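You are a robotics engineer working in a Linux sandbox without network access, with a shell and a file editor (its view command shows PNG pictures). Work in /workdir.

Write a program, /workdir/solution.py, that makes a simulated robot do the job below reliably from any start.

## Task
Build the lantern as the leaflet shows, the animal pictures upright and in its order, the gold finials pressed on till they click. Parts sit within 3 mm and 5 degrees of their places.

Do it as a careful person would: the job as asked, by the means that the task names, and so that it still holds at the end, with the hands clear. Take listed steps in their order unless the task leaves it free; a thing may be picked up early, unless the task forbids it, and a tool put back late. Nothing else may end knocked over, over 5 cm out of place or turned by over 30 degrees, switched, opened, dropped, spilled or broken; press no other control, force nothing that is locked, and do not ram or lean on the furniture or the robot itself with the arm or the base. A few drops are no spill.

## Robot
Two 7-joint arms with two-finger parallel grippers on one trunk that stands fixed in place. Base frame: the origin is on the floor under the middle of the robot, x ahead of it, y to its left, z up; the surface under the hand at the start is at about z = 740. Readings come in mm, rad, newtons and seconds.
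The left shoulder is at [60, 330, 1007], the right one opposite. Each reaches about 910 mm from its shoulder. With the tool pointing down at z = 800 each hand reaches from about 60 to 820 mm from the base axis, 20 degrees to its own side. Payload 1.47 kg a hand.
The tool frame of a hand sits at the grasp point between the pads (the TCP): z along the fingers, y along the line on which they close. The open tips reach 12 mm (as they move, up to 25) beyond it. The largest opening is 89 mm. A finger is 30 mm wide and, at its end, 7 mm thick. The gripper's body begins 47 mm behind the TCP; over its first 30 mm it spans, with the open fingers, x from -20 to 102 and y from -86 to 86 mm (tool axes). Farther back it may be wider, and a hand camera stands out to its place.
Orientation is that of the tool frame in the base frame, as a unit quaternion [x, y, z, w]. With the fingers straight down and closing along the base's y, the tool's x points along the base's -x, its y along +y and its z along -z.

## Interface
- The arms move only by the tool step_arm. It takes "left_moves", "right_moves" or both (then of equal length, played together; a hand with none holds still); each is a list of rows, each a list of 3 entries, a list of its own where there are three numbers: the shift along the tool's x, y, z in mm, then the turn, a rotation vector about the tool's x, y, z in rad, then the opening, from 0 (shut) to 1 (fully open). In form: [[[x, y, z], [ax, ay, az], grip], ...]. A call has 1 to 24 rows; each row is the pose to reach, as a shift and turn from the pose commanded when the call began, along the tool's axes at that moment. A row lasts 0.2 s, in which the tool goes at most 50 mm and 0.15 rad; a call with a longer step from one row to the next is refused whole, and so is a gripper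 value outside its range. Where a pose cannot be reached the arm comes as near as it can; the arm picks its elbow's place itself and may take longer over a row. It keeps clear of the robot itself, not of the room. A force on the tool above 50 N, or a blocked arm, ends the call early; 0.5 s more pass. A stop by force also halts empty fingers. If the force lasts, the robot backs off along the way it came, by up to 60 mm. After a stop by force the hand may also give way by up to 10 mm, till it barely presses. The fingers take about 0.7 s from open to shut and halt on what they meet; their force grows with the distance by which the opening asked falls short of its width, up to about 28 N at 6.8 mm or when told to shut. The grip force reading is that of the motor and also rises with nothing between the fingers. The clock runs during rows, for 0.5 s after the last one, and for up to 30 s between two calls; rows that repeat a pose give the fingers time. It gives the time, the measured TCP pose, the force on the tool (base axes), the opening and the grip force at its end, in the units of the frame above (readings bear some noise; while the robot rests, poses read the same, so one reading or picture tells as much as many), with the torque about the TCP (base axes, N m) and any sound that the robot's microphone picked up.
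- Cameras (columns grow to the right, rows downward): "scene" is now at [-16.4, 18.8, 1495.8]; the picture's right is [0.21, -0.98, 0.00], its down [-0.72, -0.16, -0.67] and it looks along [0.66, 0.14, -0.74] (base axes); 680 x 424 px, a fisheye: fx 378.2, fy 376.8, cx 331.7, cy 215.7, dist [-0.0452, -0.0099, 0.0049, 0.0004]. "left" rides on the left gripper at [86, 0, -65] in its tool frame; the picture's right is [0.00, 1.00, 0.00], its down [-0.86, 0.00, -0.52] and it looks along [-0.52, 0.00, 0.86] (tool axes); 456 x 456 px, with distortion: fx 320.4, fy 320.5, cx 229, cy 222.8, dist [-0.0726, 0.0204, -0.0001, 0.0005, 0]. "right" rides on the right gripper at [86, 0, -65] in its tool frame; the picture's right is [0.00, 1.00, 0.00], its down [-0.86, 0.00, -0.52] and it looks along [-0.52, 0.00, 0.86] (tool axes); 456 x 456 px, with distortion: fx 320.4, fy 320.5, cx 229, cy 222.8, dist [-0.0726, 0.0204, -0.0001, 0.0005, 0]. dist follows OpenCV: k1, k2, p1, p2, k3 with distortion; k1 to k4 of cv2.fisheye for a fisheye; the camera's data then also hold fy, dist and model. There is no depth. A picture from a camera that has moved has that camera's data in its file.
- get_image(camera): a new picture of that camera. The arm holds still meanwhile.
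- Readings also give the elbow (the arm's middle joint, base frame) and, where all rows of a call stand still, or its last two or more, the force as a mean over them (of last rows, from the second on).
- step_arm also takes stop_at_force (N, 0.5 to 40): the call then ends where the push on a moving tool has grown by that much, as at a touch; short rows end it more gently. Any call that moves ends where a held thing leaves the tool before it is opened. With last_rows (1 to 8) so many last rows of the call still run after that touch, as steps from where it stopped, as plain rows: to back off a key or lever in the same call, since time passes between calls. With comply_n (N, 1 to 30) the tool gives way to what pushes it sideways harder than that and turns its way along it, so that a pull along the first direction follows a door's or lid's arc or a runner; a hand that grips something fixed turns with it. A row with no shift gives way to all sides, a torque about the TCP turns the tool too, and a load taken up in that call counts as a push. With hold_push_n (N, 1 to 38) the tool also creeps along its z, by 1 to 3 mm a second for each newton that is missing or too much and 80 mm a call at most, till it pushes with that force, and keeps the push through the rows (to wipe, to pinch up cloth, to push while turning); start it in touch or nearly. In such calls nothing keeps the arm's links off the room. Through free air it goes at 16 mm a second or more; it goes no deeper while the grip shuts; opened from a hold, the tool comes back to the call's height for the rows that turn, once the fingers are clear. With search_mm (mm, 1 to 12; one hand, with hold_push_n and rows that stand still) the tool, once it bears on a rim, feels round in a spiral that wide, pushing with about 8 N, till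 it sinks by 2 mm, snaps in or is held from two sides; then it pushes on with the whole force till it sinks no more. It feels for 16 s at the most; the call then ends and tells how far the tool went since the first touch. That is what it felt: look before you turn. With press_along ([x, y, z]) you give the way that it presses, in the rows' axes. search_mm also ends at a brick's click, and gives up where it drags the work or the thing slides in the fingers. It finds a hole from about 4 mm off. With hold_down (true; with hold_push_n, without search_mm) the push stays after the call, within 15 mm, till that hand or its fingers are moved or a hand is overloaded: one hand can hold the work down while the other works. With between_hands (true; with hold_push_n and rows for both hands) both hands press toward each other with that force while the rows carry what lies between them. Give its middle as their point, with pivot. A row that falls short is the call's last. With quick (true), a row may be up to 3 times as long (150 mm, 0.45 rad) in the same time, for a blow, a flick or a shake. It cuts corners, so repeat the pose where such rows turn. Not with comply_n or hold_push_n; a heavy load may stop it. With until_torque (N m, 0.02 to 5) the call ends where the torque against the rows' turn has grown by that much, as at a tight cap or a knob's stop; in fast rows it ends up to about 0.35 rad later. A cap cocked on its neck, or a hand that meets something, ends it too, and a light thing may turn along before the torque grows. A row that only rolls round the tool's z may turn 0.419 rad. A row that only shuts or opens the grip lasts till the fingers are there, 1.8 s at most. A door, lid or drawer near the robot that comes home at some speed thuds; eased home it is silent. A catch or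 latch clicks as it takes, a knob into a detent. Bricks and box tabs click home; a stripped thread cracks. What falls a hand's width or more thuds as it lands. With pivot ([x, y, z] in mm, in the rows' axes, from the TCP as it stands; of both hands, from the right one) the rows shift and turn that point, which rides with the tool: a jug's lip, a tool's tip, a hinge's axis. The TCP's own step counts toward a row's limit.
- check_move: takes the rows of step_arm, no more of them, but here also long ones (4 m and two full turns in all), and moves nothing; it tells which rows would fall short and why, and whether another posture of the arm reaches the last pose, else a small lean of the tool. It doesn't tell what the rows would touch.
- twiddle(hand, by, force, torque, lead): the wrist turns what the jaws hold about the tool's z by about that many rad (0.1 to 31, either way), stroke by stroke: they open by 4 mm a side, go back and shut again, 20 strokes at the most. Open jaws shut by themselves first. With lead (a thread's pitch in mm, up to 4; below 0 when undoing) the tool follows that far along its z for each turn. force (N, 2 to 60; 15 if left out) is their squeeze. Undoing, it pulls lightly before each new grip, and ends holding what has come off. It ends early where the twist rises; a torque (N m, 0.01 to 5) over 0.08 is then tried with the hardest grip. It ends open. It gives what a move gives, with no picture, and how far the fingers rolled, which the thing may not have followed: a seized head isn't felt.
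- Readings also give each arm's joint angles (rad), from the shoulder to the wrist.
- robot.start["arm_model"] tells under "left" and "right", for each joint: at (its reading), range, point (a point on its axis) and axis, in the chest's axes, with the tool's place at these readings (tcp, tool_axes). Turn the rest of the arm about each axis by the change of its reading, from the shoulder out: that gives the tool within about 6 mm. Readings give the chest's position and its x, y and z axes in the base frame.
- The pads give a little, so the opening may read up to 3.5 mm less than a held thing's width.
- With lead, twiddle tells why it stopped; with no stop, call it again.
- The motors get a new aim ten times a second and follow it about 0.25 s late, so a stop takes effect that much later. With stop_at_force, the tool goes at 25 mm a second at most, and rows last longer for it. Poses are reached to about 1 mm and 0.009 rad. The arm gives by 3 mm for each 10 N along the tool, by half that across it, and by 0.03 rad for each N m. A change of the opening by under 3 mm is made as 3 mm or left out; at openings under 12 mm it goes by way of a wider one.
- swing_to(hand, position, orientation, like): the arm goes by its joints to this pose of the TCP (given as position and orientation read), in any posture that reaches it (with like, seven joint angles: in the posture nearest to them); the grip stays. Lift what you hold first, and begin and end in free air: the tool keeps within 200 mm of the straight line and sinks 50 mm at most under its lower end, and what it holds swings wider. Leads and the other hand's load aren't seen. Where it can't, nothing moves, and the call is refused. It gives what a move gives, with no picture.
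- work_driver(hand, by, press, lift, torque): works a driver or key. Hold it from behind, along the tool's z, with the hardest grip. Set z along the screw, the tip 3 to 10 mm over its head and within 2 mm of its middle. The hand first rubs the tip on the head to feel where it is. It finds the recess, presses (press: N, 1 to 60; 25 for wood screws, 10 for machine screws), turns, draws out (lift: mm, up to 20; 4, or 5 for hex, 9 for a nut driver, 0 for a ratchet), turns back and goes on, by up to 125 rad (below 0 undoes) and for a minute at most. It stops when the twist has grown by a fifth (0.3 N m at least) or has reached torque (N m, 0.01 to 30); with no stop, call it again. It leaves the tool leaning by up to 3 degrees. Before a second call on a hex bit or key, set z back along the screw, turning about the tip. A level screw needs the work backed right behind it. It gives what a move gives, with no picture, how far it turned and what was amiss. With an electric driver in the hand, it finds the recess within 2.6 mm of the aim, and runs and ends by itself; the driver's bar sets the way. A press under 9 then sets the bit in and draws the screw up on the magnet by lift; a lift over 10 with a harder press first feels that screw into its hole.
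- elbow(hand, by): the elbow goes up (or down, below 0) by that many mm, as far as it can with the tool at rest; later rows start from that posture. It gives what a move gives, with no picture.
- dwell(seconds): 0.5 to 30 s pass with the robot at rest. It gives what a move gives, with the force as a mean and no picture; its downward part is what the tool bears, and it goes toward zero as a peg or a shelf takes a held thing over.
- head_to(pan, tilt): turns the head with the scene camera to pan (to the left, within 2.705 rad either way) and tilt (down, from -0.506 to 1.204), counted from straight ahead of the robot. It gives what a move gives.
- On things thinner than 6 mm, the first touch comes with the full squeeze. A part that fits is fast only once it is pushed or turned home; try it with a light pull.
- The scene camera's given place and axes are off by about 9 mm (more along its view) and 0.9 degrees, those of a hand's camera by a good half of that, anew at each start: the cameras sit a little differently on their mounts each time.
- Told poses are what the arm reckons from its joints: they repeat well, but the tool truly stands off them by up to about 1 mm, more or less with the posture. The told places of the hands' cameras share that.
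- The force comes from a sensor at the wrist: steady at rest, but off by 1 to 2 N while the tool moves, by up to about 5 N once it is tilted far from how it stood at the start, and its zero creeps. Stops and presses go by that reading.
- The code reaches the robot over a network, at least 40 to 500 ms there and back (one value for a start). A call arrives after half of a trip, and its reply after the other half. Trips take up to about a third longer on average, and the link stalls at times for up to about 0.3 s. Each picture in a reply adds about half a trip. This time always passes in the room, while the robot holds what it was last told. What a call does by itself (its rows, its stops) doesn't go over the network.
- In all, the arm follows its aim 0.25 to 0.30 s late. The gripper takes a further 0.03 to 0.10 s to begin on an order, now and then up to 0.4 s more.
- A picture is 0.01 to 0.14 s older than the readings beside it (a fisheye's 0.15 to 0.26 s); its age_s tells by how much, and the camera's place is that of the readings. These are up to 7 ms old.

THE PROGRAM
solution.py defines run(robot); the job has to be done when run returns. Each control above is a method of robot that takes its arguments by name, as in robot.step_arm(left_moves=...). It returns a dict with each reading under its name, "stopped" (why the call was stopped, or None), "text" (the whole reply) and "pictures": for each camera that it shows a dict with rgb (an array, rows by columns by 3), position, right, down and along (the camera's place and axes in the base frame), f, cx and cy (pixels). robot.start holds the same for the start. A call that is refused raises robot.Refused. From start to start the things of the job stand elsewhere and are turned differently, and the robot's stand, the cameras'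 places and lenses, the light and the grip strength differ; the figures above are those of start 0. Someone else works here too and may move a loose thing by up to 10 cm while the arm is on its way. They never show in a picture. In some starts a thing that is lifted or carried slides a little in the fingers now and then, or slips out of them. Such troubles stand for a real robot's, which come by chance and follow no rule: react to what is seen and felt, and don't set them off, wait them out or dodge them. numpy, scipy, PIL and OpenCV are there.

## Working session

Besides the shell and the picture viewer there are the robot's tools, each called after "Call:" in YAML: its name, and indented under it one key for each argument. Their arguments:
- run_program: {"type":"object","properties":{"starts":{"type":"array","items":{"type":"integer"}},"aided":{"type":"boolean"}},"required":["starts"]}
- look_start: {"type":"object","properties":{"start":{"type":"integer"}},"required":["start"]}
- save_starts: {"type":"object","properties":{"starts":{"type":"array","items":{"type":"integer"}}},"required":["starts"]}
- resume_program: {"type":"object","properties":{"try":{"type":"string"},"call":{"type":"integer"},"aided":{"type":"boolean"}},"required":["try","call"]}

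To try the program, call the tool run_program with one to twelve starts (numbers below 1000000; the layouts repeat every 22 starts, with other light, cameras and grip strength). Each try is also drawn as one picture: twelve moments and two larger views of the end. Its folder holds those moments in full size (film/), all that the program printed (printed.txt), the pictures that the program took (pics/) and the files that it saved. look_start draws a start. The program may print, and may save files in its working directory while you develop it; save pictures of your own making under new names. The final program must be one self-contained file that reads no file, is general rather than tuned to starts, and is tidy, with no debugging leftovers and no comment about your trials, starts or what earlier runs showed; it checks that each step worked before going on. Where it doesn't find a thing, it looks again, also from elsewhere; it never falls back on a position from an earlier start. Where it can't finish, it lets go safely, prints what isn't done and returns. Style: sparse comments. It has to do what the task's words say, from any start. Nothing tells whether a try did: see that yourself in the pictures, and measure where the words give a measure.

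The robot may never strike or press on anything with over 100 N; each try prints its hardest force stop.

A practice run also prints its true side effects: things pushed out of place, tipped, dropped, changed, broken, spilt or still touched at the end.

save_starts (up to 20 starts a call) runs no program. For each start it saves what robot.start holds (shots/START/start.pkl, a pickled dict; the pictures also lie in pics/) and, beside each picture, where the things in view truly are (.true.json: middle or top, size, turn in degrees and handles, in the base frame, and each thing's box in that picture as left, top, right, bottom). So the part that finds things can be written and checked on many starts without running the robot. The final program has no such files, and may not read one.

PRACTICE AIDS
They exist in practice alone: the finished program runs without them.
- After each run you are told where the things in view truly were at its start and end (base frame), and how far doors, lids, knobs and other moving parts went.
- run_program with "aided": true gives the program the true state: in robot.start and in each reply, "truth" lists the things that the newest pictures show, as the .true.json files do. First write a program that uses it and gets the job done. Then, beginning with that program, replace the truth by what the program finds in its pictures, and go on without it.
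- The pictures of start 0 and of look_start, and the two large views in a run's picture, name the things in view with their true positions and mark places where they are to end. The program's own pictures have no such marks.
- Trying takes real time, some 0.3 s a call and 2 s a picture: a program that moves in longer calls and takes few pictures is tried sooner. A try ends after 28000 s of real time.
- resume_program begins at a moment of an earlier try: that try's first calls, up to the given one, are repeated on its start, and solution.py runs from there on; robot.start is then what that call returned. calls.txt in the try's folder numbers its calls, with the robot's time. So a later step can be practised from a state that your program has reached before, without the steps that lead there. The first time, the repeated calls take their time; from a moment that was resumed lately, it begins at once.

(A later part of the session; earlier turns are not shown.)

```bash
cd /workdir/stage && cat a_geo.py b_vision.py
```

```text
import re
from copy import copy
from functools import lru_cache
from itertools import combinations, product

import cv2
import numpy as np
from scipy.spatial.transform import Rotation

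TABLE = 740.0
FULL_GAP = 89.0
EX, EY, EZ = np.eye(3)
DOWN = np.diag([-1.0, 1.0, -1.0])
rad = np.radians


class Trouble(Exception):
    """A step did not work and may be tried again."""


class Refusal(Trouble):
    """The robot refused a call."""


class Lost(Trouble):
    """A part is not where it should be."""

    def __init__(self, part):
        super().__init__('it went astray')
        self.part = part


# ---------------------------------------------------------------- geometry

def vec(*v):
    return np.array(v, float)


def norm(v):
    return float(np.sqrt(np.dot(v, v)))


def unit(v):
    return np.asarray(v, float) / norm(v)


def cross(a, b):
    return vec(a[1] * b[2] - a[2] * b[1], a[2] * b[0] - a[0] * b[2], a[0] * b[1] - a[1] * b[0])


def rot(v):
    return cv2.Rodrigues(np.asarray(v, float))[0]


def rotvec(R):
    return Rotation.from_matrix(R).as_rotvec()


def wrap(a, period=2 * np.pi):
    return (a + period / 2) % period - period / 2


def angle(a, b):
    return float(np.arctan2(norm(cross(a, b)), np.dot(a, b)))


def align(a, b):
    """Rotation vector of the shortest turn that takes direction a to b."""
    c = cross(a, b)
    return c / norm(c) * angle(a, b) if norm(c) > 1e-9 else np.zeros(3)


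def heading(v):
    return float(np.arctan2(v[1], v[0]))


def pose(p=(0, 0, 0), R=None):
    T = np.eye(4)
    T[:3, 3] = p
    if R is not None:
        T[:3, :3] = R
    return T


def shift(x=0.0, y=0.0, z=0.0):
    return pose((x, y, z))


def turn(v):
    return pose(R=rot(v))


def level(p, yaw):
    return pose(p, rot(yaw * EZ))


def inv(T):
    return pose(-T[:3, :3].T @ T[:3, 3], T[:3, :3].T)


def apply(T, points):
    return np.asarray(points, float) @ T[:3, :3].T + T[:3, 3]


def pos(T):
    return T[:3, 3].copy()


def yaw_of(T):
    return heading(T[:3, 0])


def tilt_of(T):
    return angle(T[:3, 2], EZ)


def raised(T, dz):
    return shift(z=dz) @ T


def from_above(p, yaw, pitch=0.0, roll=0.0):
    """Tool pose with the camera side toward yaw; pitch > 0 lifts the camera side."""
    return pose(p, rot((yaw + np.pi) * EZ) @ DOWN @ rot(pitch * EY) @ rot(roll * EX))


def apart(A, B):
    return norm(pos(A) - pos(B)), norm(rotvec(A[:3, :3].T @ B[:3, :3]))


def between(A, B, step):
    """Poses on the straight way from A to B, at most `step` mm apart."""
    distance, bend = apart(A, B)
    n = max(1, int(np.ceil(max(distance / step, bend / 0.12))))
    axis = rotvec(A[:3, :3].T @ B[:3, :3])
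    return [pose(pos(A) + (pos(B) - pos(A)) * s, A[:3, :3] @ rot(axis * s)) for s in np.arange(1, n + 1) / n]


def spun(T, period, count):
    return [turn(period * k / count * EZ) @ T for k in range(count)]


def end_for_end(T, middle):
    return T @ shift(*middle) @ turn(np.pi * EX) @ shift(*-middle)


def block(x, y, z):
    """Lowest and highest corner of a box; a single number stands for that far either way."""
    return np.array([(-s, s) if np.isscalar(s) else sorted(s) for s in (x, y, z)], float).T


def corners(b):
    return np.array([(x, y, z) for x in b[:, 0] for y in b[:, 1] for z in b[:, 2]])


def skin(blocks, spacing):
    """Points spread over the faces of boxes."""
    points = []
    for low, high in blocks:
        step = max(spacing, (high - low).max() / 10)
        grid = np.stack(np.meshgrid(*[np.linspace(a, b, int(np.ceil((b - a) / step)) + 1)
                                      for a, b in zip(low, high)]), -1).reshape(-1, 3)
        points.append(grid[((grid == low) | (grid == high)).any(1)])
    return np.vstack(points)


class Boxes:
    """Boxes in the room, given as groups of (blocks, pose)."""

    def __init__(self, groups):
        items = [(b, T) for blocks, T in groups for b in blocks]
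        self.axes = np.array([T[:3, :3] for _, T in items]).reshape(-1, 3, 3)
        self.middle = np.array([apply(T, b.mean(0)) for b, T in items]).reshape(-1, 1, 3)
        self.half = np.array([(b[1] - b[0]) / 2 for b, _ in items]).reshape(-1, 1, 3)

    def distances(self, points, which=slice(None)):
        out = np.abs((points - self.middle[which]) @ self.axes[which]) - self.half[which]
        return np.sqrt((np.maximum(out, 0) ** 2).sum(-1)) + np.minimum(out.max(-1), 0)

    def gaps(self, points, radii=0.0, enough=40.0):
        """For each box its distance from the balls around the points, counted up to `enough`."""
        middle = (points.min(0) + points.max(0)) / 2
        near = self.distances(middle)[:, 0] < norm(points.max(0) - middle) + np.max(radii) + enough
        return np.r_[np.minimum((self.distances(points, near) - radii).min(1), enough), enough]

    def cut(self, origin, points, grow=1.0):
        """Which of the lines from origin to the points meet a box."""
        start = (origin - self.middle) @ self.axes
        step = (points - origin) @ self.axes + 1e-9
        a, b = (-self.half - grow - start) / step, (self.half + grow - start) / step
        enter, leave = np.minimum(a, b).max(-1), np.maximum(a, b).min(-1)
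        return ((enter < leave) & (enter < 1) & (enter > 0)).any(0)


# ---------------------------------------------------------------- pictures

class View:
    """A picture and the pose of its camera: a told pose and a correction to it."""

    def __init__(self, picture, told, camera, hands):
        self.rgb = np.asarray(picture['rgb'], np.float32)
        self.told, self.camera, self.hands = told, camera, hands
        self.focal = vec(picture['f'], picture.get('fy', picture['f']))
        self.centre = vec(picture['cx'], picture['cy'])
        self.dist = np.r_[picture.get('dist', []), np.zeros(5)][:5]
        self.fisheye = picture.get('model') == 'fisheye'
        self.size = self.rgb.shape[1::-1]
        self.channels = {}
        logs = np.log(cv2.GaussianBlur(self.rgb, (0, 0), 0.7) + 6).transpose(2, 0, 1)
        self.tones = np.stack([logs[0] - logs[1], logs[1] - logs[2], logs.mean(0)], -1)
        self.tones -= camera.wood_tone(self.tones[::3, ::3].reshape(-1, 3))
        light = self.tones[..., 2]
        self.tones[..., 1] += 0.12 * np.maximum(light, -0.8) + 0.3 * np.clip(light - 0.25, 0, 0.4)

    @property
    def T(self):
        return self.told @ self.camera.fix

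    def pixels(self, P):
        """Pixels of points given in the camera's frame."""
        xy = P[:, :2] / np.maximum(P[:, 2:], 1.0)
        r2 = (xy ** 2).sum(1, keepdims=True) + 1e-12
        k = self.dist
        if self.fisheye:
            t2 = np.arctan(np.sqrt(r2)) ** 2
            xy = xy * np.sqrt(t2 / r2) * (1 + t2 * (k[0] + t2 * (k[1] + t2 * (k[2] + t2 * k[3]))))
        else:
            r2 = np.minimum(r2, 1.5)
            xy = (xy * (1 + r2 * (k[0] + r2 * (k[1] + r2 * k[4])) + 2 * (k[2] * xy[:, 1:] + k[3] * xy[:, :1]))
                  + r2 * vec(k[3], k[2]))
        return xy * self.focal + self.centre

    def project(self, points):
        return self.pixels(apply(inv(self.T), np.reshape(points, (-1, 3))))

    def on_level(self, uv, z):
        """Where the pixels' rays meet the height z."""
        K = np.array([[self.focal[0], 0, self.centre[0]], [0, self.focal[1], self.centre[1]], [0, 0, 1]])
        uv = np.array(uv, float).reshape(-1, 1, 2)
        xy = cv2.fisheye.undistortPoints(uv, K, self.dist[:4]) if self.fisheye else cv2.undistortPoints(uv, K, self.dist)
        rays = np.c_[xy.reshape(-1, 2), np.ones(len(uv))] @ self.T[:3, :3].T
        return pos(self.T) + rays * (z - self.T[2, 3]) / np.minimum(rays[:, 2:], -1e-3)

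    def inside(self, uv, margin=0):
        return ((uv >= margin) & (uv <= np.array(self.size) - 1 - margin)).all(-1)

    def paint(self, solids):
        """Mask of convex solids, each given by its corners in the camera's frame."""
        canvas = np.zeros(self.size[::-1], np.uint8)
        for P in solids:
            P = P[P[:, 2] > 5]
            if len(P) > 3:
                outline = cv2.convexHull(np.clip(self.pixels(P) * 8, -3e4, 3e4).astype(np.int32))
                cv2.fillConvexPoly(canvas, outline, 1, shift=3)
        return canvas

    def clear(self, groups, z):
        """Mask of the pixels that see down to the height z past the hands and the groups of (blocks, pose)."""
        width, height = (n // 4 for n in self.size)
        uv = np.stack(np.meshgrid(np.arange(width), np.arange(height)), -1) * 4 + 1.5
        hidden = Boxes(self.hands + groups).cut(pos(self.T), self.on_level(uv, z), 3.0)
        return cv2.resize(np.float32(~hidden).reshape(height, width), self.size, interpolation=cv2.INTER_NEAREST)

    def channel(self, colour):
        """A picture that is near 1 on things of that colour and near 0 on the table."""
        if colour not in self.channels:
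            self.channels[colour] = np.float32(COLOURS[colour](*self.tones.transpose(2, 0, 1)))
        return self.channels[colour]

    def shade(self, colour, points):
        """How much of that colour shows at the points."""
        return cv2.remap(self.channel(colour), np.float32(self.project(points))[None], None, cv2.INTER_LINEAR).mean()


class Camera:
    """What has been learnt about a camera: how it sits on its mount and how it sees the table's wood."""

    def __init__(self):
        self.fix = np.eye(4)
        self.wood = vec(0.28, 0.46, 4.5)
        self.settled = False

    def wood_tone(self, tones):
        spread = vec(0.07, 0.12, 1.0) if self.settled else vec(0.17, 0.24, 0.9)
        wooden = (np.abs(tones - self.wood) < spread).all(1)
        if wooden.mean() < 0.06:
            return self.wood
        tone = np.median(tones[wooden], 0)
        if not self.settled:
            self.wood, self.settled = tone, True
        return tone


class Shape:
    """Convex solids whose outline is looked for, with the rims of holes in them and the creases round their tops."""

    def __init__(self, colour, solids, blocks, rims=(), creases=()):
        self.colour, self.blocks = colour, blocks
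        groups = [np.asarray(g, float) for g in (*solids, *rims, *creases)]
        self.points = np.vstack(groups)
        ends = np.cumsum([0] + [len(g) for g in groups])
        index = [np.arange(a, b) for a, b in zip(ends, ends[1:])]
        self.solids, marks = index[:len(solids)], index[len(solids):]
        self.rims, self.creases = marks[:len(rims)], marks[len(rims):]
        self.middle = (self.points.min(0) + self.points.max(0)) / 2


def lathe(profile, sides=32):
    t = (np.arange(sides) + 0.5) * 2 * np.pi / sides
    return np.vstack([np.c_[r * np.cos(t), r * np.sin(t), np.full(sides, z)] for r, z in profile])


def square(half, z):
    return np.array([(half, half, z), (-half, half, z), (-half, -half, z), (half, -half, z)], float)


def rounded(half, radius, levels):
    t = np.linspace(0, np.pi / 2, 6)
    arc = np.c_[np.cos(t), np.sin(t)] * radius + half - radius
    ring = np.vstack([arc, arc[::-1] * (-1, 1), -arc, arc[::-1] * (1, -1)])
    return np.vstack([np.c_[ring, np.full(len(ring), z)] for z in levels])


def along_loop(view, P, loop, spacing):
    """Evenly spaced points of a closed loop: their two corners, blend and outward pixel normal."""
    uv = view.pixels(P[loop])
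    edge = np.roll(uv, -1, 0) - uv
    length = np.hypot(*edge.T) + 1e-9
    ends = np.cumsum(length)
    count = int(min(ends[-1] / spacing, 600))
    at = (np.arange(count) + 0.5) * ends[-1] / max(count, 1)
    k = np.searchsorted(ends, at)
    part = 1 - (ends[k] - at) / length[k]
    a, b = loop[k], np.roll(loop, -1)[k]
    blend = part * P[a, 2] / (part * P[a, 2] + (1 - part) * P[b, 2])
    side = np.sign((uv[:, 0] * edge[:, 1] - uv[:, 1] * edge[:, 0]).sum())
    return a, b, blend, side * np.c_[edge[k, 1], -edge[k, 0]] / length[k, None]


def find_edges(image, uv, normal, reach):
    """Where along each normal the image falls most steeply, and by how much."""
    steps = np.arange(-reach - 1.5, reach + 1.6, 0.5)
    side = np.c_[-normal[:, 1], normal[:, 0]]
    profile = 0
    for k in (-1, 0, 1):
        at = ((uv + k * side)[:, None] + normal[:, None] * steps[None, :, None]).astype(np.float32)
        profile = profile + cv2.remap(image, at[..., 0], at[..., 1], cv2.INTER_CUBIC,
                                      borderMode=cv2.BORDER_REPLICATE) / 3
    fall, steps = profile[:, :-4] - profile[:, 4:], steps[2:-2]
    if fall.ndim == 3:
        fall = 2 * np.linalg.norm(fall, axis=2)
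    peak = (fall[:, 1:-1] >= fall[:, :-2]) & (fall[:, 1:-1] >= fall[:, 2:])
    k = np.argmax(peak * fall[:, 1:-1] * np.exp(-0.5 * (steps[1:-1] / reach) ** 2), 1) + 1
    rows = np.arange(len(uv))
    a, b, c = fall[rows, k - 1], fall[rows, k], fall[rows, k + 1]
    return steps[k] + 0.25 * np.clip((a - c) / np.minimum(a - 2 * b + c, -1e-6), -1, 1), b * peak[rows, k - 1]


class Sight:
    """A shape as one view should show it, among things (shape, pose) that may hide its edges.

    From close by the creases count too, and a long edge counts no more than a short one.
    """

    def __init__(self, view, shape, others=(), close=False):
        self.view, self.shape, self.close = view, shape, close
        self.screens = Boxes(view.hands + [(s.blocks, T) for s, T in others])
        self.alike = Boxes([(s.blocks, T) for s, T in others if s.colour == shape.colour])

    def loops(self, P):
        """Each loop of corners with its sort and the picture in which it shows."""
        view, shape = self.view, self.shape
        for sort, loops, image in (('outline', shape.solids, view.channel(shape.colour)),
                                   ('rim', shape.rims, view.channel('hole')),
                                   ('crease', shape.creases * self.close, view.rgb / 90)):
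            for loop in loops:
                if P[loop, 2].min() > 5:
                    yield sort, loop, image

    def measure(self, M, reach):
        """Find the edges near where they lie when the shape's pose in the camera's frame is M."""
        view, shape = self.view, self.shape
        P = apply(M, shape.points)
        found = [np.zeros((0, 8))]
        for sort, loop, image in self.loops(P):
            outer, rest = sort == 'outline', [P[s] for s in shape.solids if s is not loop]
            if outer:
                loop = loop[cv2.convexHull(np.float32(P[loop, :2] / P[loop, 2:]), returnPoints=False).ravel()]
            a, b, blend, normal = along_loop(view, P, loop, 2.0)
            points = P[a] + (P[b] - P[a]) * blend[:, None]
            uv = view.pixels(points)
            keep = np.flatnonzero(view.inside(uv, 5))
            if outer:
                for solids, outs in ((rest, (0, 2)), ([P[c] for c in shape.creases * self.close], (-1.5, -4))):
                    covered = view.paint(solids)
                    for out in outs:
                        u, v = np.rint(uv[keep] + out * normal[keep]).astype(int).T
                        keep = keep[covered[v, u] == 0]
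            hidden = self.screens.cut(pos(view.T), apply(view.T, points[keep]))
            keep = keep[~(hidden | outer & self.alike.cut(pos(view.T), apply(view.T, 5 * points[keep])))]
            if len(keep):
                offset, strength = find_edges(image, uv[keep], normal[keep], reach)
                place = (uv[keep] * normal[keep]).sum(1) + offset
                found.append(np.c_[a[keep], b[keep], blend[keep], normal[keep], place, strength,
                                   np.full(len(keep), outer)])
        found = np.vstack(found)
        first, second = found[:, :2].T.astype(int)
        a, b = shape.points[first], shape.points[second]
        self.points, self.normal, self.place = a + (b - a) * found[:, 2:3], found[:, 3:5], found[:, 5]
        self.outer = found[:, 7]
        self.share = np.minimum(1, 8 / np.bincount(first)[first]) if self.close else np.ones(len(found))
        self.weight = np.clip((found[:, 6] - 0.06) / 0.14, 0, 1) * (0.5 + 0.5 * self.outer)

    def errors(self, M):
        return (self.view.pixels(apply(M, self.points)) * self.normal).sum(1) - self.place

    def evidence(self, T, shifts, upright=1.0):
        """For each shift of the pose T, how plainly the edges then show; those upright in the picture may count less."""
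        M = inv(self.view.T) @ T
        self.measure(M, 2)
        weight = self.share * (self.normal ** 2 @ (upright, 1))
        if not len(weight):
            return np.zeros(len(shifts))
        P = apply(M, self.points) + (shifts @ self.view.T[:3, :3])[:, None]
        uv = self.view.pixels(P.reshape(-1, 3)).reshape(len(shifts), -1, 2)

        def fall(image):
            a, b = (cv2.remap(image, np.float32(uv + k * self.normal), None, cv2.INTER_LINEAR) for k in (-1, 1))
            return a - b

        step = np.linalg.norm(fall(self.view.tones), axis=2)
        colour = fall(self.view.channel(self.shape.colour))
        colour = np.where(self.outer, above(colour), np.abs(colour))
        step, colour = step / (step + 0.15), colour / (colour + 0.3)
        shown = np.where(self.outer, colour * (0.5 + step), step + colour)
        return (shown * self.view.inside(uv, 2)) @ weight


class Fit:
    """Adjusts x, zero beforehand give or take sigma, till the sights lie on the pictures' edges.

    poses(x) gives for each sight its shape's pose in the camera's frame. Blur may swell its outline a little.
    """

    def __init__(self, sights, poses, sigma, reach, start=()):
        if not sights:
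            raise Trouble('there is no view of it')
        n, shapes = len(sigma), list(dict.fromkeys(s.shape for s in sights))
        sigma = np.r_[sigma, np.full(len(shapes), 0.3)]
        x = np.zeros(len(sigma))
        x[:len(start)] = start / sigma[:len(start)]

        def errors(y):
            y = y * sigma
            return np.concatenate([s.errors(M) + y[n + shapes.index(s.shape)] * s.outer
                                   for s, M in zip(sights, poses(y[:n]))])

        for reach in [r for r in (30, 22, 15, 10, 7, 5, 3, 2, 2) if r <= reach + 1]:
            for sight, M in zip(sights, poses((x * sigma)[:n])):
                sight.measure(M, reach)
            weight, share = np.hstack([(s.weight, s.share) for s in sights])
            e = errors(x)
            J = np.column_stack([(errors(x + 0.01 * d) - e) / 0.01 for d in np.eye(len(x))])
            dx = np.zeros(len(x))
            for scale in (0.7 * reach, 0.4 * reach, 0.25 * reach, 0.25 * reach):
                w = weight * share / (1 + ((e + J @ dx) / scale) ** 2) ** 2
                H = J.T @ (J * w[:, None]) + np.eye(len(x))
                dx = -np.linalg.solve(H, J.T @ (w * e) + x)
            x += dx
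        self.x, self.swell = (x * sigma)[:n], (x * sigma)[n]
        self.spread = (np.sqrt(np.diag(np.linalg.inv(H))) * sigma)[:n]
        good = (np.abs(e + J @ dx) < 1.2) & (weight > 0.1)
        self.count = int(good.sum())
        self.score = good @ share / max(share.sum(), 12)


def nudge(x):
    return pose(x[:3], rot(x[3:6]))


class Search:
    """Looks over a whole view, at a coarse scale, for a shape in one of its resting poses."""

    def __init__(self, view, shape, rests, groups):
        self.view, self.shape, self.rests = view, shape, rests
        outline = apply(rests[0], shape.points)
        self.width, self.height = norm(np.ptp(outline, axis=0)), apply(rests[0], shape.middle)[2]
        pixels = self.width * view.focal[0] / max(1.2 * (view.T[2, 3] - self.height), 60)
        self.shrink = int(np.clip(np.ceil(pixels / 75), 1, 8))
        clear = view.clear(groups, outline[:, 2].max())
        self.image, self.clear = (cv2.resize(i, None, fx=1 / self.shrink, fy=1 / self.shrink, interpolation=cv2.INTER_AREA)
                                  for i in (np.minimum(view.channel(shape.colour), 1) * clear, clear))

    def correlate(self, T, span):
        """Slide T over its level, by up to span pixels, to where the shape stands out most.

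        Gives by how much it stands out, the share of it that is in view and the pose.
        """
        P = apply(inv(self.view.T) @ T, self.shape.points)
        uv = (self.view.pixels(P) + 0.5) / self.shrink - 0.5
        ring = int(np.clip(np.ptp(uv, axis=0).min() / 6, 2, 4))
        low = np.floor(uv.min(0)).astype(int) - ring - 1
        size = np.ceil(uv.max(0)).astype(int) + ring + 2 - low
        if size.max() > 300 or P[:, 2].min() < 20:
            return 0.0, 0.0, T
        inner = np.zeros(size[::-1], np.uint8)
        for solid in self.shape.solids:
            cv2.fillConvexPoly(inner, cv2.convexHull(np.rint((uv[solid] - low) * 8).astype(np.int32)), 1, shift=3)
        outer = cv2.dilate(inner, np.ones((2 * ring + 1,) * 2, np.uint8)) - inner
        inner -= cv2.erode(inner, np.ones((2 * ring + 3,) * 2, np.uint8))
        move = np.array([[1, 0, span - low[0]], [0, 1, span - low[1]]], float)
        windows = [cv2.warpAffine(i, move, tuple(int(n) for n in size + 2 * span)) for i in (self.image, self.clear)]
        (around, rim), (within, share) = ([cv2.matchTemplate(w, np.float32(mask) / max(int(mask.sum()), 1), cv2.TM_CCORR)
                                           for w in windows] for mask in (outer, inner))
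        _, contrast, _, (u, v) = cv2.minMaxLoc(within / np.maximum(share, 0.6) - around / np.maximum(rim, 0.2))
        middle = apply(T, self.shape.middle)
        there = self.view.on_level(self.view.project(middle) + (vec(u, v) - span) * self.shrink, middle[2])[0]
        return contrast, float(share[v, u]), shift(*(there - middle)) @ T

    def candidates(self, allowed):
        v, u = np.nonzero(cv2.blur(self.image, (2, 2)) > 0.35)
        if not len(u):
            return []
        seeds = self.view.on_level((np.c_[u, v] + 0.5) * self.shrink - 0.5, self.height)
        seeds = seeds[allowed(seeds)]
        _, cell, counts = np.unique(np.floor(seeds[:, :2] / (0.5 * self.width + 15)) @ (1, 1000), False, True, True)
        found = []
        for k in np.argsort(-counts)[:40]:
            seed = seeds[cell == k].mean(0)
            span = int(0.4 * self.width * self.view.focal[0] / self.shrink / norm(seed - pos(self.view.T))) + 3
            for reach in (span, span // 3 + 2):
                contrast, _, T = max((self.correlate(shift(*(seed - apply(rest, self.shape.middle))[:2]) @ rest, reach)
                                      for rest in self.rests), key=lambda c: c[0])
                seed = apply(T, self.shape.middle)
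                if contrast < 0.1 or not allowed(seed[None])[0]:
                    break
            else:
                found.append((contrast, T))
        return found
```

```bash
cd /workdir/stage && cat c_models.py d_arms.py
```

```text
# ---------------------------------------------------------------- the parts

def above(x):
    return np.maximum(x, 0)


def toward(rg, gb, hue, start=0.0, width=0.1):
    """How far tones lie from `start` of the way to a hue, less what lies off to its side."""
    size = norm(hue)
    along, aside = (rg * hue[0] + gb * hue[1]) / size, np.abs(rg * hue[1] - gb * hue[0]) / size
    return ((along - 2.5 * above(aside - width)) / size - start) / (1 - start)


# Each takes red over green, green over blue and lightness, as logarithms less those of the table.
COLOURS = {
    'dark': lambda rg, gb, light: (1 - np.exp(light)) / 0.55,
    'hole': lambda rg, gb, light: -light,
    'stain': lambda rg, gb, light: above(toward(rg, gb, (-0.02, -0.33), 0.1, 0.2) - above(-gb - 0.5) / 0.2),
    'paper': lambda rg, gb, light: above(np.minimum(toward(rg, gb, (-0.18, -0.18), 0.25), 1) - above(-rg - 0.3) / 0.12
                                         - above(-light - 0.2) / 0.3),
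    'sky': lambda rg, gb, light: above(toward(rg, gb, (-0.55, -0.53), 0.5)),
    'wax': lambda rg, gb, light: above(-rg / 0.15 - above(-rg - 0.25) / 0.07 - above(-gb - 0.3) / 0.15
                                       - above(-light - 0.45) / 0.3),
    'red': lambda rg, gb, light: above(rg - 0.4 * above(gb) - 0.08) / 0.55,
    'gold': lambda rg, gb, light: above(toward(rg, gb, (0.08, 0.7), 0.1, 0.15)),
    'green': lambda rg, gb, light: above(toward(rg, gb, (-0.62, -0.1), 0.15, 0.2)),
    'rabbit': lambda rg, gb, light: above(toward(rg, gb, (-0.01, 0.38), 0.1, 0.06)),
    'cat': lambda rg, gb, light: above(toward(rg, gb, (0.28, 0.45), 0.1, 0.08)),
    'dog': lambda rg, gb, light: above(toward(rg, gb, (-0.38, -0.78), 0.45)),
    'bear': lambda rg, gb, light: above(toward(rg, gb, (0.14, -0.62), 0.4)),
}

PITCH = 52.0
DECK = 28.0
CORNERS = ((1, 1), (1, -1), (-1, 1), (-1, -1))
BASE = Shape('dark', [rounded(73.2, 7.3, (10, 27.2)), rounded(79.9, 10.4, (3.3, 10.1))],
             [block(73, 73, (0, DECK)), block(80, 80, (0, 11))],
             [square(6, 26.4) + (a * PITCH, b * PITCH, 0) for a, b in CORNERS])
CANDLE = Shape('wax', [lathe([(19, 0), (19, 50)])], [block(18, 18, (0, 50)), block(5, 5, (50, 75))],
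               creases=[lathe([(19, 50)])])
FLAME = lathe([(2, 56), (2, 60), (1, 64)], 4)
POST = Shape('red', [corners(block(9, 9, (17, 136))), corners(block(5.6, 5.6, (0, 17))),
                     lathe([(4, 136), (4, 155), (2, 158)], 16)],
             [block(9, 9, (17, 136)), block(5.6, 5.6, (0, 17)), block(4, 4, (136, 158))],
             creases=[square(9, 136)])
SHEET = block(47, 1.5, (0, 96))
PANES = {name: Shape(name, [corners(SHEET)], [SHEET], creases=[square(1, 96) * (47, 1.5, 1)])
         for name in ('rabbit', 'dog', 'cat', 'bear')}
BARS = [block(42, 6, (0, 22)), block(47, 1.5, (0, 22))]
END = np.array([(42, -6, 22), (42, -1.5, 22), (47, -1.5, 22), (47, 1.5, 22), (42, 1.5, 22), (42, 6, 22)])
RAIL = Shape('red', [corners(b) for b in BARS], BARS, creases=[np.vstack([END, END * (-1, -1, 1)])])
FRAME = Shape('stain', [rounded(66, 7, (0, 10))],
              [block(66, (s * 36, s * 66), (0, 10)) for s in (1, -1)] +
              [block((s * 36, s * 66), 36, (0, 10)) for s in (1, -1)],
              creases=[rounded(65.6, 7, [9.6]), square(36.4, 9.6)])
FINIAL = Shape('gold', [lathe([(9, 0), (9, 17.5), (7.5, 19.5), (5, 22.5), (1.5, 25)])], [block(9, 9, (0, 25))])
ROOF = Shape('green', [np.vstack([square(42, 9), square(42, 12), square(27, 19)]),
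                       np.vstack([square(27, 19), square(17, 29)]), np.vstack([square(17, 29), square(11, 38)])],
             [block(35, 35, (0, 9)), block(42, 42, (9, 16)), block(30, 30, (16, 23)), block(20, 20, (23, 33)),
              block(13, 13, (33, 38)), block(10, 10, (38, 61))])

POST_SPACING = 50.0
PANE_SPACING = 120.0
POST_ROW = Shape('red', [POST.points[s] + (k * POST_SPACING, 0, 0) for k in (-1.5, -0.5, 0.5, 1.5) for s in POST.solids[::2]],
                 [block(84, 9, (0, 158))])


def plain(colour, *blocks):
    return Shape(colour, [corners(b) for b in blocks], blocks)


LEAFLET = plain('paper', block((0, 3), 210, (0, 299)))
CARTON = Shape('red', [corners(block(149, 93, (0, 55)))], [block(156, 100, (0, 60)), block(178, 115, (0, 12))])
PAD = plain('sky', block(155, 106, (0, 10)))
RACK = plain(None, block(108, 25, (0, 26)))
STAND = plain(None, block(118, 25, (0, 20)))
REST = plain(None, block(45, 45, (0, 16)))


def pinch(low, pitch, x=0.0, y=0.0):
    """Tool pose over a standing part, with the fingertips down to the height `low` at (x, y)."""
    height = low + 13 * abs(np.sin(rad(pitch))) + 10 * np.cos(rad(pitch))
    return from_above((x, y, height), 0, rad(pitch)) @ shift(z=-15)


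def pinches(low, pitches, cost=0.0, x=0.0, y=0.0):
    return [(cost + abs(p) / 12 + (p < 0), pinch(low, p, x, y)) for p in pitches]


def across(rest, at, pitches):
    """Grips from above at a point of a part that lies as `rest` has it, closing across its length."""
    under = inv(rest) @ pose(np.r_[apply(rest, at)[:2], TABLE])
    return [(cost, under @ turn(a * EZ) @ grip) for cost, grip in pinches(2.5, pitches) for a in (0, np.pi)]


def slant(radius, at):
    """A grip that suits a round part both lying with its x axis up and standing."""
    return from_above((1.5 - radius, 0, at), 0, rad(-30)) @ shift(15, 0, -25)


class Kind:
    """A sort of part. Its places are poses on the base; it meets its neighbours `entry` mm above them.

    `rests` holds families of poses in which it may be found; it is set down in those of the first.
    It goes in with `push` N; if it misses, it catches `ledge` mm above its place or higher.
    `askew` holds the turns, about its own axes at the height `pivot`, that the closing jaws may give it.
    """

    def __init__(self, shape, places, sides, rests, grips, width, opening, entry, ledge, push, askew=(), pivot=0):
        self.shape, self.places, self.rests = shape, places, rests
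        self.turns = spun(np.eye(4), 2 * np.pi, sides)
        self.grips = sorted(grips, key=lambda g: g[0])
        self.width, self.opening, self.entry, self.ledge, self.push = width, opening, entry, ledge, push
        self.may_slide = max(b[1, 2] for b in shape.blocks) / 4
        self.thin = shape in PANES.values()
        self.release = min(opening, width + 11)
        self.askew = [(0.0, np.eye(4))] + [(2 + norm(a) / 6, shift(z=pivot) @ turn(rad(a)) @ shift(z=-pivot))
                                           for a in sorted(askew, key=norm)]

    def toppled(self, grips, width):
        """The same part as it is taken when it lies on its side."""
        kind = copy(self)
        kind.grips, kind.width, kind.opening = grips, width, max(self.opening, width + 18)
        kind.askew = self.askew[:1]
        return kind


def standing(z, period, count):
    return spun(shift(z=TABLE + z), period, count)


def lying(radius, count=12):
    return spun(shift(z=TABLE + radius) @ turn(-np.pi / 2 * EY), 2 * np.pi, count)


def on_flank(half):
    return spun(shift(z=TABLE + half) @ turn(np.pi / 2 * EX), np.pi, 12)


def on_corners(z):
    return [shift(a * PITCH, b * PITCH, z) for a, b in CORNERS]


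def on_sides(z):
    """Front, right, back and left."""
    return spun(level((-PITCH, 0, z), np.pi / 2), 2 * np.pi, 4)


END_GRIP = pinch(62, -45, 33)
PANE_GRIPS = (pinches(60, (0, 15, -15)) + pinches(66, (15, 25), 1, 12) + pinches(68, (-15,), 1.5, -15) +
              pinches(62, (0, -10), 1.5, 10) + pinches(72, (-15,), 2, 20) + [(4.75, END_GRIP)] +
              pinches(70, (-30,), 2.5, 32) + pinches(74, (-30,), 5, 42) + pinches(76, (-10,), 5, 14))
KINDS = {
    'candle': Kind(CANDLE, [shift(z=10)], 12, [standing(0, 1, 1), lying(19)], pinches(24, (0, 15, -15, 30)),
                   38, 62, 18, 13, 12),
    'post': Kind(POST, on_corners(11), 4, [standing(0, np.pi / 2, 3), standing(9, np.pi / 2, 3), lying(9, 36)],
                 pinches(97, (0, 15, -15, 25)) + pinches(110, (15, -15, 25, -25), 1.5), 18, 32, 17, 14, 3.5),
    **{name: Kind(PANES[name], [place], 2, [standing(0, np.pi, 12), standing(6, np.pi, 12)], PANE_GRIPS,
                  3, 28, 141, 118, 5, [(2.3, 0, 0), (-2.3, 0, 0)])
       for name, place in zip(('rabbit', 'dog', 'cat', 'bear'), on_sides(DECK))},
    'rail': Kind(RAIL, on_sides(124), 2, [standing(0, np.pi, 12), on_flank(6)], pinches(3.5, (0, 15, -15, 25, -25, 35)),
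                 12, 30, 45, 21, 5, [(a, 0, 0) for a in (12, -12, 22, -22)], 11),
    'frame': Kind(FRAME, [shift(z=147)], 4, [standing(0, np.pi / 2, 6), standing(16, np.pi / 2, 6)],
                  pinches(1, (0,), y=51) + pinches(1, (0,), y=-51), 30, 52, 22, 21, 8),
    'finial': Kind(FINIAL, on_corners(157), 8, [lying(9), standing(0, 1, 1)],
                   across(lying(9)[0], 10 * EZ, (0, 15, -15, 30)) + [(0.0, slant(9, 11)), (1.5, slant(9, 13.5))],
                   17.5, 34, 12, 10, 8, [(a, 0, b) for a in (0, 25, -25) for b in (0, 10, -10) if a or b], 12.5),
    'roof': Kind(ROOF, [shift(z=148)], 4, [standing(0, np.pi / 2, 6)],
                 [(cost + a / 45, turn(rad(a) * EZ) @ g) for cost, g in pinches(40, (0, 15, -15, 25)) for a in (0, 45)],
                 20, 44, 9, 8, 6),
}
TOPPLED = {
    CANDLE: KINDS['candle'].toppled(across(lying(19)[0], 3 * EZ, (0, 15, -15)), 38),
    POST: KINDS['post'].toppled([g for z in (62, 40) for g in across(lying(9)[0], z * EZ, (0, 15, -15))], 18),
    RAIL: KINDS['rail'].toppled([g for x in (36, -36) for g in across(on_flank(6)[0], (x, 0, 11), (15, -15, 30, -30))], 22),
}

MOUNT = pose((86, 0, -65), rot(rad(-31.15) * EY) @ rot(rad(90) * EZ))


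def reach_of_tips(gap):
    return 25 - 0.003 * max(gap - 24, 0) ** 2


def finger_blocks(gap):
    tip, half = reach_of_tips(gap), gap / 2
    outer = 50 - 0.11 * gap
    links = ((15, 0, 7, 0, 12), (15, 0, 12, 12, 40), (13, 3, 23, 38, 54), (11, 6, 36, 47, 66), (11, 6, outer, 57, 82))
    return [block(x, (s * (half + a), s * (half + b)), (tip - c, tip - d)) for s in (1, -1) for x, a, b, c, d in links]


def finger_plate(half, end, radius, faces):
    t = np.linspace(0, np.pi / 2, 5)
    arc = np.c_[half - radius + radius * np.cos(t), end - radius + radius * np.sin(t)]
    ring = np.vstack([arc, arc * (-1, 1), [(half, end - 30), (-half, end - 30)]])
    return np.vstack([np.c_[ring[:, 0], np.full(len(ring), y), ring[:, 1]] for y in faces])


PLATES = [finger_plate(14.5, 10.85, 3.3, (44.7, 46.6)), finger_plate(15.6, 12.0, 3.9, (46.6, 51.6))]
OPEN_TIPS = Shape('dark', PLATES + [p * (1, -1, 1) for p in PLATES], [])
KNUCKLES = [block(30, 90, (-40, -12)), block(30, (53.5, 90), (-40, 0)), block(30, (-53.5, -90), (-40, 0))]
BODY = [block(27, 52, (-90, -46)), block(38, 52, (-190, -90)), block((-60, -32), 16, (-120, -82)),
        block((68, 104), 15, (-100, -60)), block((30, 80), 9, (-135, -88))]


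def hand_blocks(gap):
    return finger_blocks(gap) + BODY


@lru_cache(None)
def hand_points(gap, spacing):
    """Points on the hand, and how much room each wants."""
    t = np.linspace(0, np.pi / 2, 4)
    arc = np.r_[np.c_[11.6 + 4 * np.cos(t), 4 * np.sin(t) - 4], [(0, 0), (6, 0), (15.6, -8)]]
    tips = np.array([(a * x, b * (gap / 2 + y), reach_of_tips(gap) + z)
                     for x, z in arc for y in (0, 3.5, 7) for a, b in CORNERS])
    rest = skin([b for b in finger_blocks(gap) if b[1, 2] < reach_of_tips(gap)] + BODY, spacing)
    return np.vstack([tips, rest]), np.r_[np.zeros(len(tips)), np.full(len(rest), 2.0)]


# ---------------------------------------------------------------- arms

class Chain:
    """Forward and inverse kinematics of one arm."""

    def __init__(self, model, chest):
        self.at = np.array(model['at'])
        self.low, self.high = np.array(model['range']).T
        self.points = np.array(model['point']) + chest
        self.axes = np.array([unit(a) for a in model['axis']])
        self.tool = pose(np.array(model['tcp']) + chest, rot(rotvec(np.array(model['tool_axes']).T)))
        self.shoulder = self.points[0]
        self.hand = np.sign(self.axes[0][2])

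    def forward(self, q):
        R, t = np.eye(3), np.zeros(3)
        points, axes = np.empty((7, 3)), np.empty((7, 3))
        for i in range(7):
            points[i], axes[i] = R @ self.points[i] + t, R @ self.axes[i]
            R = R @ rot(self.axes[i] * (q[i] - self.at[i]))
            t = points[i] - R @ self.points[i]
        return pose(t, R) @ self.tool, points, axes

    def solve(self, T, q, steps=25):
        """Joint angles for T with the elbow up, the last joint unbounded; None if out of reach."""
        q = np.array(q, float)
        for i in range(steps):
            now, points, axes = self.forward(q)
            e = np.r_[(pos(T) - pos(now)) / 300, cv2.Rodrigues(T[:3, :3] @ now[:3, :3].T)[0].ravel()]
            if norm(e) < 1e-3 and i > 1:
                return q
            J = np.vstack([np.cross(axes, pos(now) - points).T / 300, axes.T])
            back = J.T @ np.linalg.inv(J @ J.T + 1e-4 * np.eye(6))
            relax = np.zeros(7)
            relax[2] = -0.5 * q[2] * (i < 8)
            dq = back @ (e - J @ relax) + relax
            q += dq * min(1.0, 0.6 / (np.abs(dq).max() + 1e-9))
            q[:6] = np.clip(q[:6], self.low[:6] + 0.03, self.high[:6] - 0.03)
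            q[3] = max(q[3], 0.54)
        return None

    def posture(self, T):
        """The usual posture for T; None if that is too far out, or too far across toward the other shoulder."""
        out = pos(T) - 250 * T[:3, 2] - self.shoulder
        if norm(out) > 730 or -np.sign(self.shoulder[1]) * heading(out) > 1.2:
            return None
        q = vec(self.hand * heading(out), 0.3, 0, 1.6, 0, 1.25, 0)
        now = self.forward(q)[0]
        q[6] = -self.hand * wrap(heading(rot(-align(-EZ, T[:3, 2])) @ T[:3, 0]) - yaw_of(now))
        usual, q = q, self.solve(T, q)
        if q is None or np.abs(q - usual)[[0, 2]].max() > 0.5 or abs(wrap(q[6])) > self.high[6] - 0.12:
            return None
        return np.r_[q[:6], wrap(q[6])]


class Arm:
    """One arm, and the part that it holds: `grip` is the tool's pose in the part's frame."""

    def __init__(self, bot, name):
        start = bot.robot.start
        self.bot, self.name = bot, name
        self.chain = Chain(start['arm_model'][name], np.array(start['chest position']))
        self.part, self.grip, self.width = None, None, 0.0
        self.read(start)
        self.aim = self.at
        self.opening = min(FULL_GAP, self.gap)

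    def read(self, reply):
        self.at = pose(reply[self.name + '_position'],
                       Rotation.from_quat(reply[self.name + '_orientation']).as_matrix())
        self.q = np.array(reply[self.name + '_joint angles'])
        self.gap = reply[self.name + '_finger_gap']
        self.force, self.moment = np.array(reply[self.name + '_force']), np.array(reply[self.name + '_moment'])
        if self.part:
            self.part.T = self.at @ inv(self.grip)

    def check_hold(self):
        if self.part and self.gap < self.width / 2:
            part, self.part, self.aim = self.part, None, self.at
            raise Lost(part)

    def send(self, poses, **options):
        """One step_arm call through absolute poses; tells why it stopped, if it did."""
        steps = [inv(self.aim) @ T for T in poses]
        grip = float(np.clip(self.opening / FULL_GAP, 0, 1))
        rows = [[pos(S).tolist(), rotvec(S[:3, :3]).tolist(), grip] for S in steps]
        stopped = self.bot.call('step_arm', **{self.name + '_moves': rows}, **options)['stopped']
        self.aim = poses[-1] if options and not stopped else self.at
        return stopped

    def follow(self, poses):
        for k in range(0, len(poses), 24):
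            stopped = self.send(poses[k:k + 24])
            if stopped:
                raise Trouble('the %s arm was stopped: %s' % (self.name, stopped))

    def move(self, goal, step=40.0, within=2.0):
        for _ in range(3):
            self.follow(between(self.aim, goal, step))
            distance, bend = apart(self.at, goal)
            if distance < within and bend < 0.015:
                return
        if distance > 4 or bend > 0.04:
            raise Trouble('the %s arm fell %.0f mm short' % (self.name, distance))

    def feel(self, goal, force, step):
        """Go straight down on the goal till something pushes back; tells whether it did."""
        poses, before = between(raised(goal, self.aim[2, 3] - goal[2, 3]), goal, step), self.force
        for k in range(0, len(poses), 24):
            if self.send(poses[k:k + 24], stop_at_force=force) or self.force[2] - before[2] > force:
                return True
        return False

    def withdraw(self, way):
        """Shift the tool by a vector, slowly at first."""
        goal = shift(*way) @ self.at
        self.send([shift(*(way * k ** 2 / 64)) @ self.aim for k in range(1, 9)])
        if apart(self.at, goal)[0] > 4:
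            self.move(goal)

    def swing(self, T, q):
        """Go by the joints to the posture q, which gives T; if that is refused, go the same way in rows."""
        try:
            stopped = self.bot.call('swing_to', hand=self.name, position=pos(T).tolist(), like=q.tolist(),
                                    orientation=Rotation.from_matrix(T[:3, :3]).as_quat().tolist())['stopped']
        except Refusal:
            way = [self.aim] + [self.chain.forward(on)[0] for on in np.linspace(self.q, q, 6)[1:-1]] + [T]
            return self.follow([S for A, B in zip(way, way[1:]) for S in between(A, B, 40)])
        self.aim = self.at if stopped else T
        if stopped:
            raise Trouble('the %s arm was stopped: %s' % (self.name, stopped))

    def jaws(self, opening):
        if opening != self.opening:
            self.opening = opening
            self.send([self.aim])

    def let_go(self, opening):
        self.part = None
        self.jaws(opening)


class Bot:
    def __init__(self, robot):
        self.robot = robot
        self.arms = Arm(self, 'left'), Arm(self, 'right')
        self.clicks = 0

    def other(self, arm):
        return self.arms[arm is self.arms[0]]

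    def call(self, name, **arguments):
        try:
            reply = getattr(self.robot, name)(**arguments)
        except self.robot.Refused as refusal:
            raise Refusal('%s was refused: %s' % (name, refusal)) from None
        self.clicks += len(re.findall(r'heard:.*(?:snap|click)', reply['text']))
        if 'left_position' in reply:
            for arm in self.arms:
                arm.read(reply)
            for arm in self.arms:
                arm.check_hold()
        return reply
```

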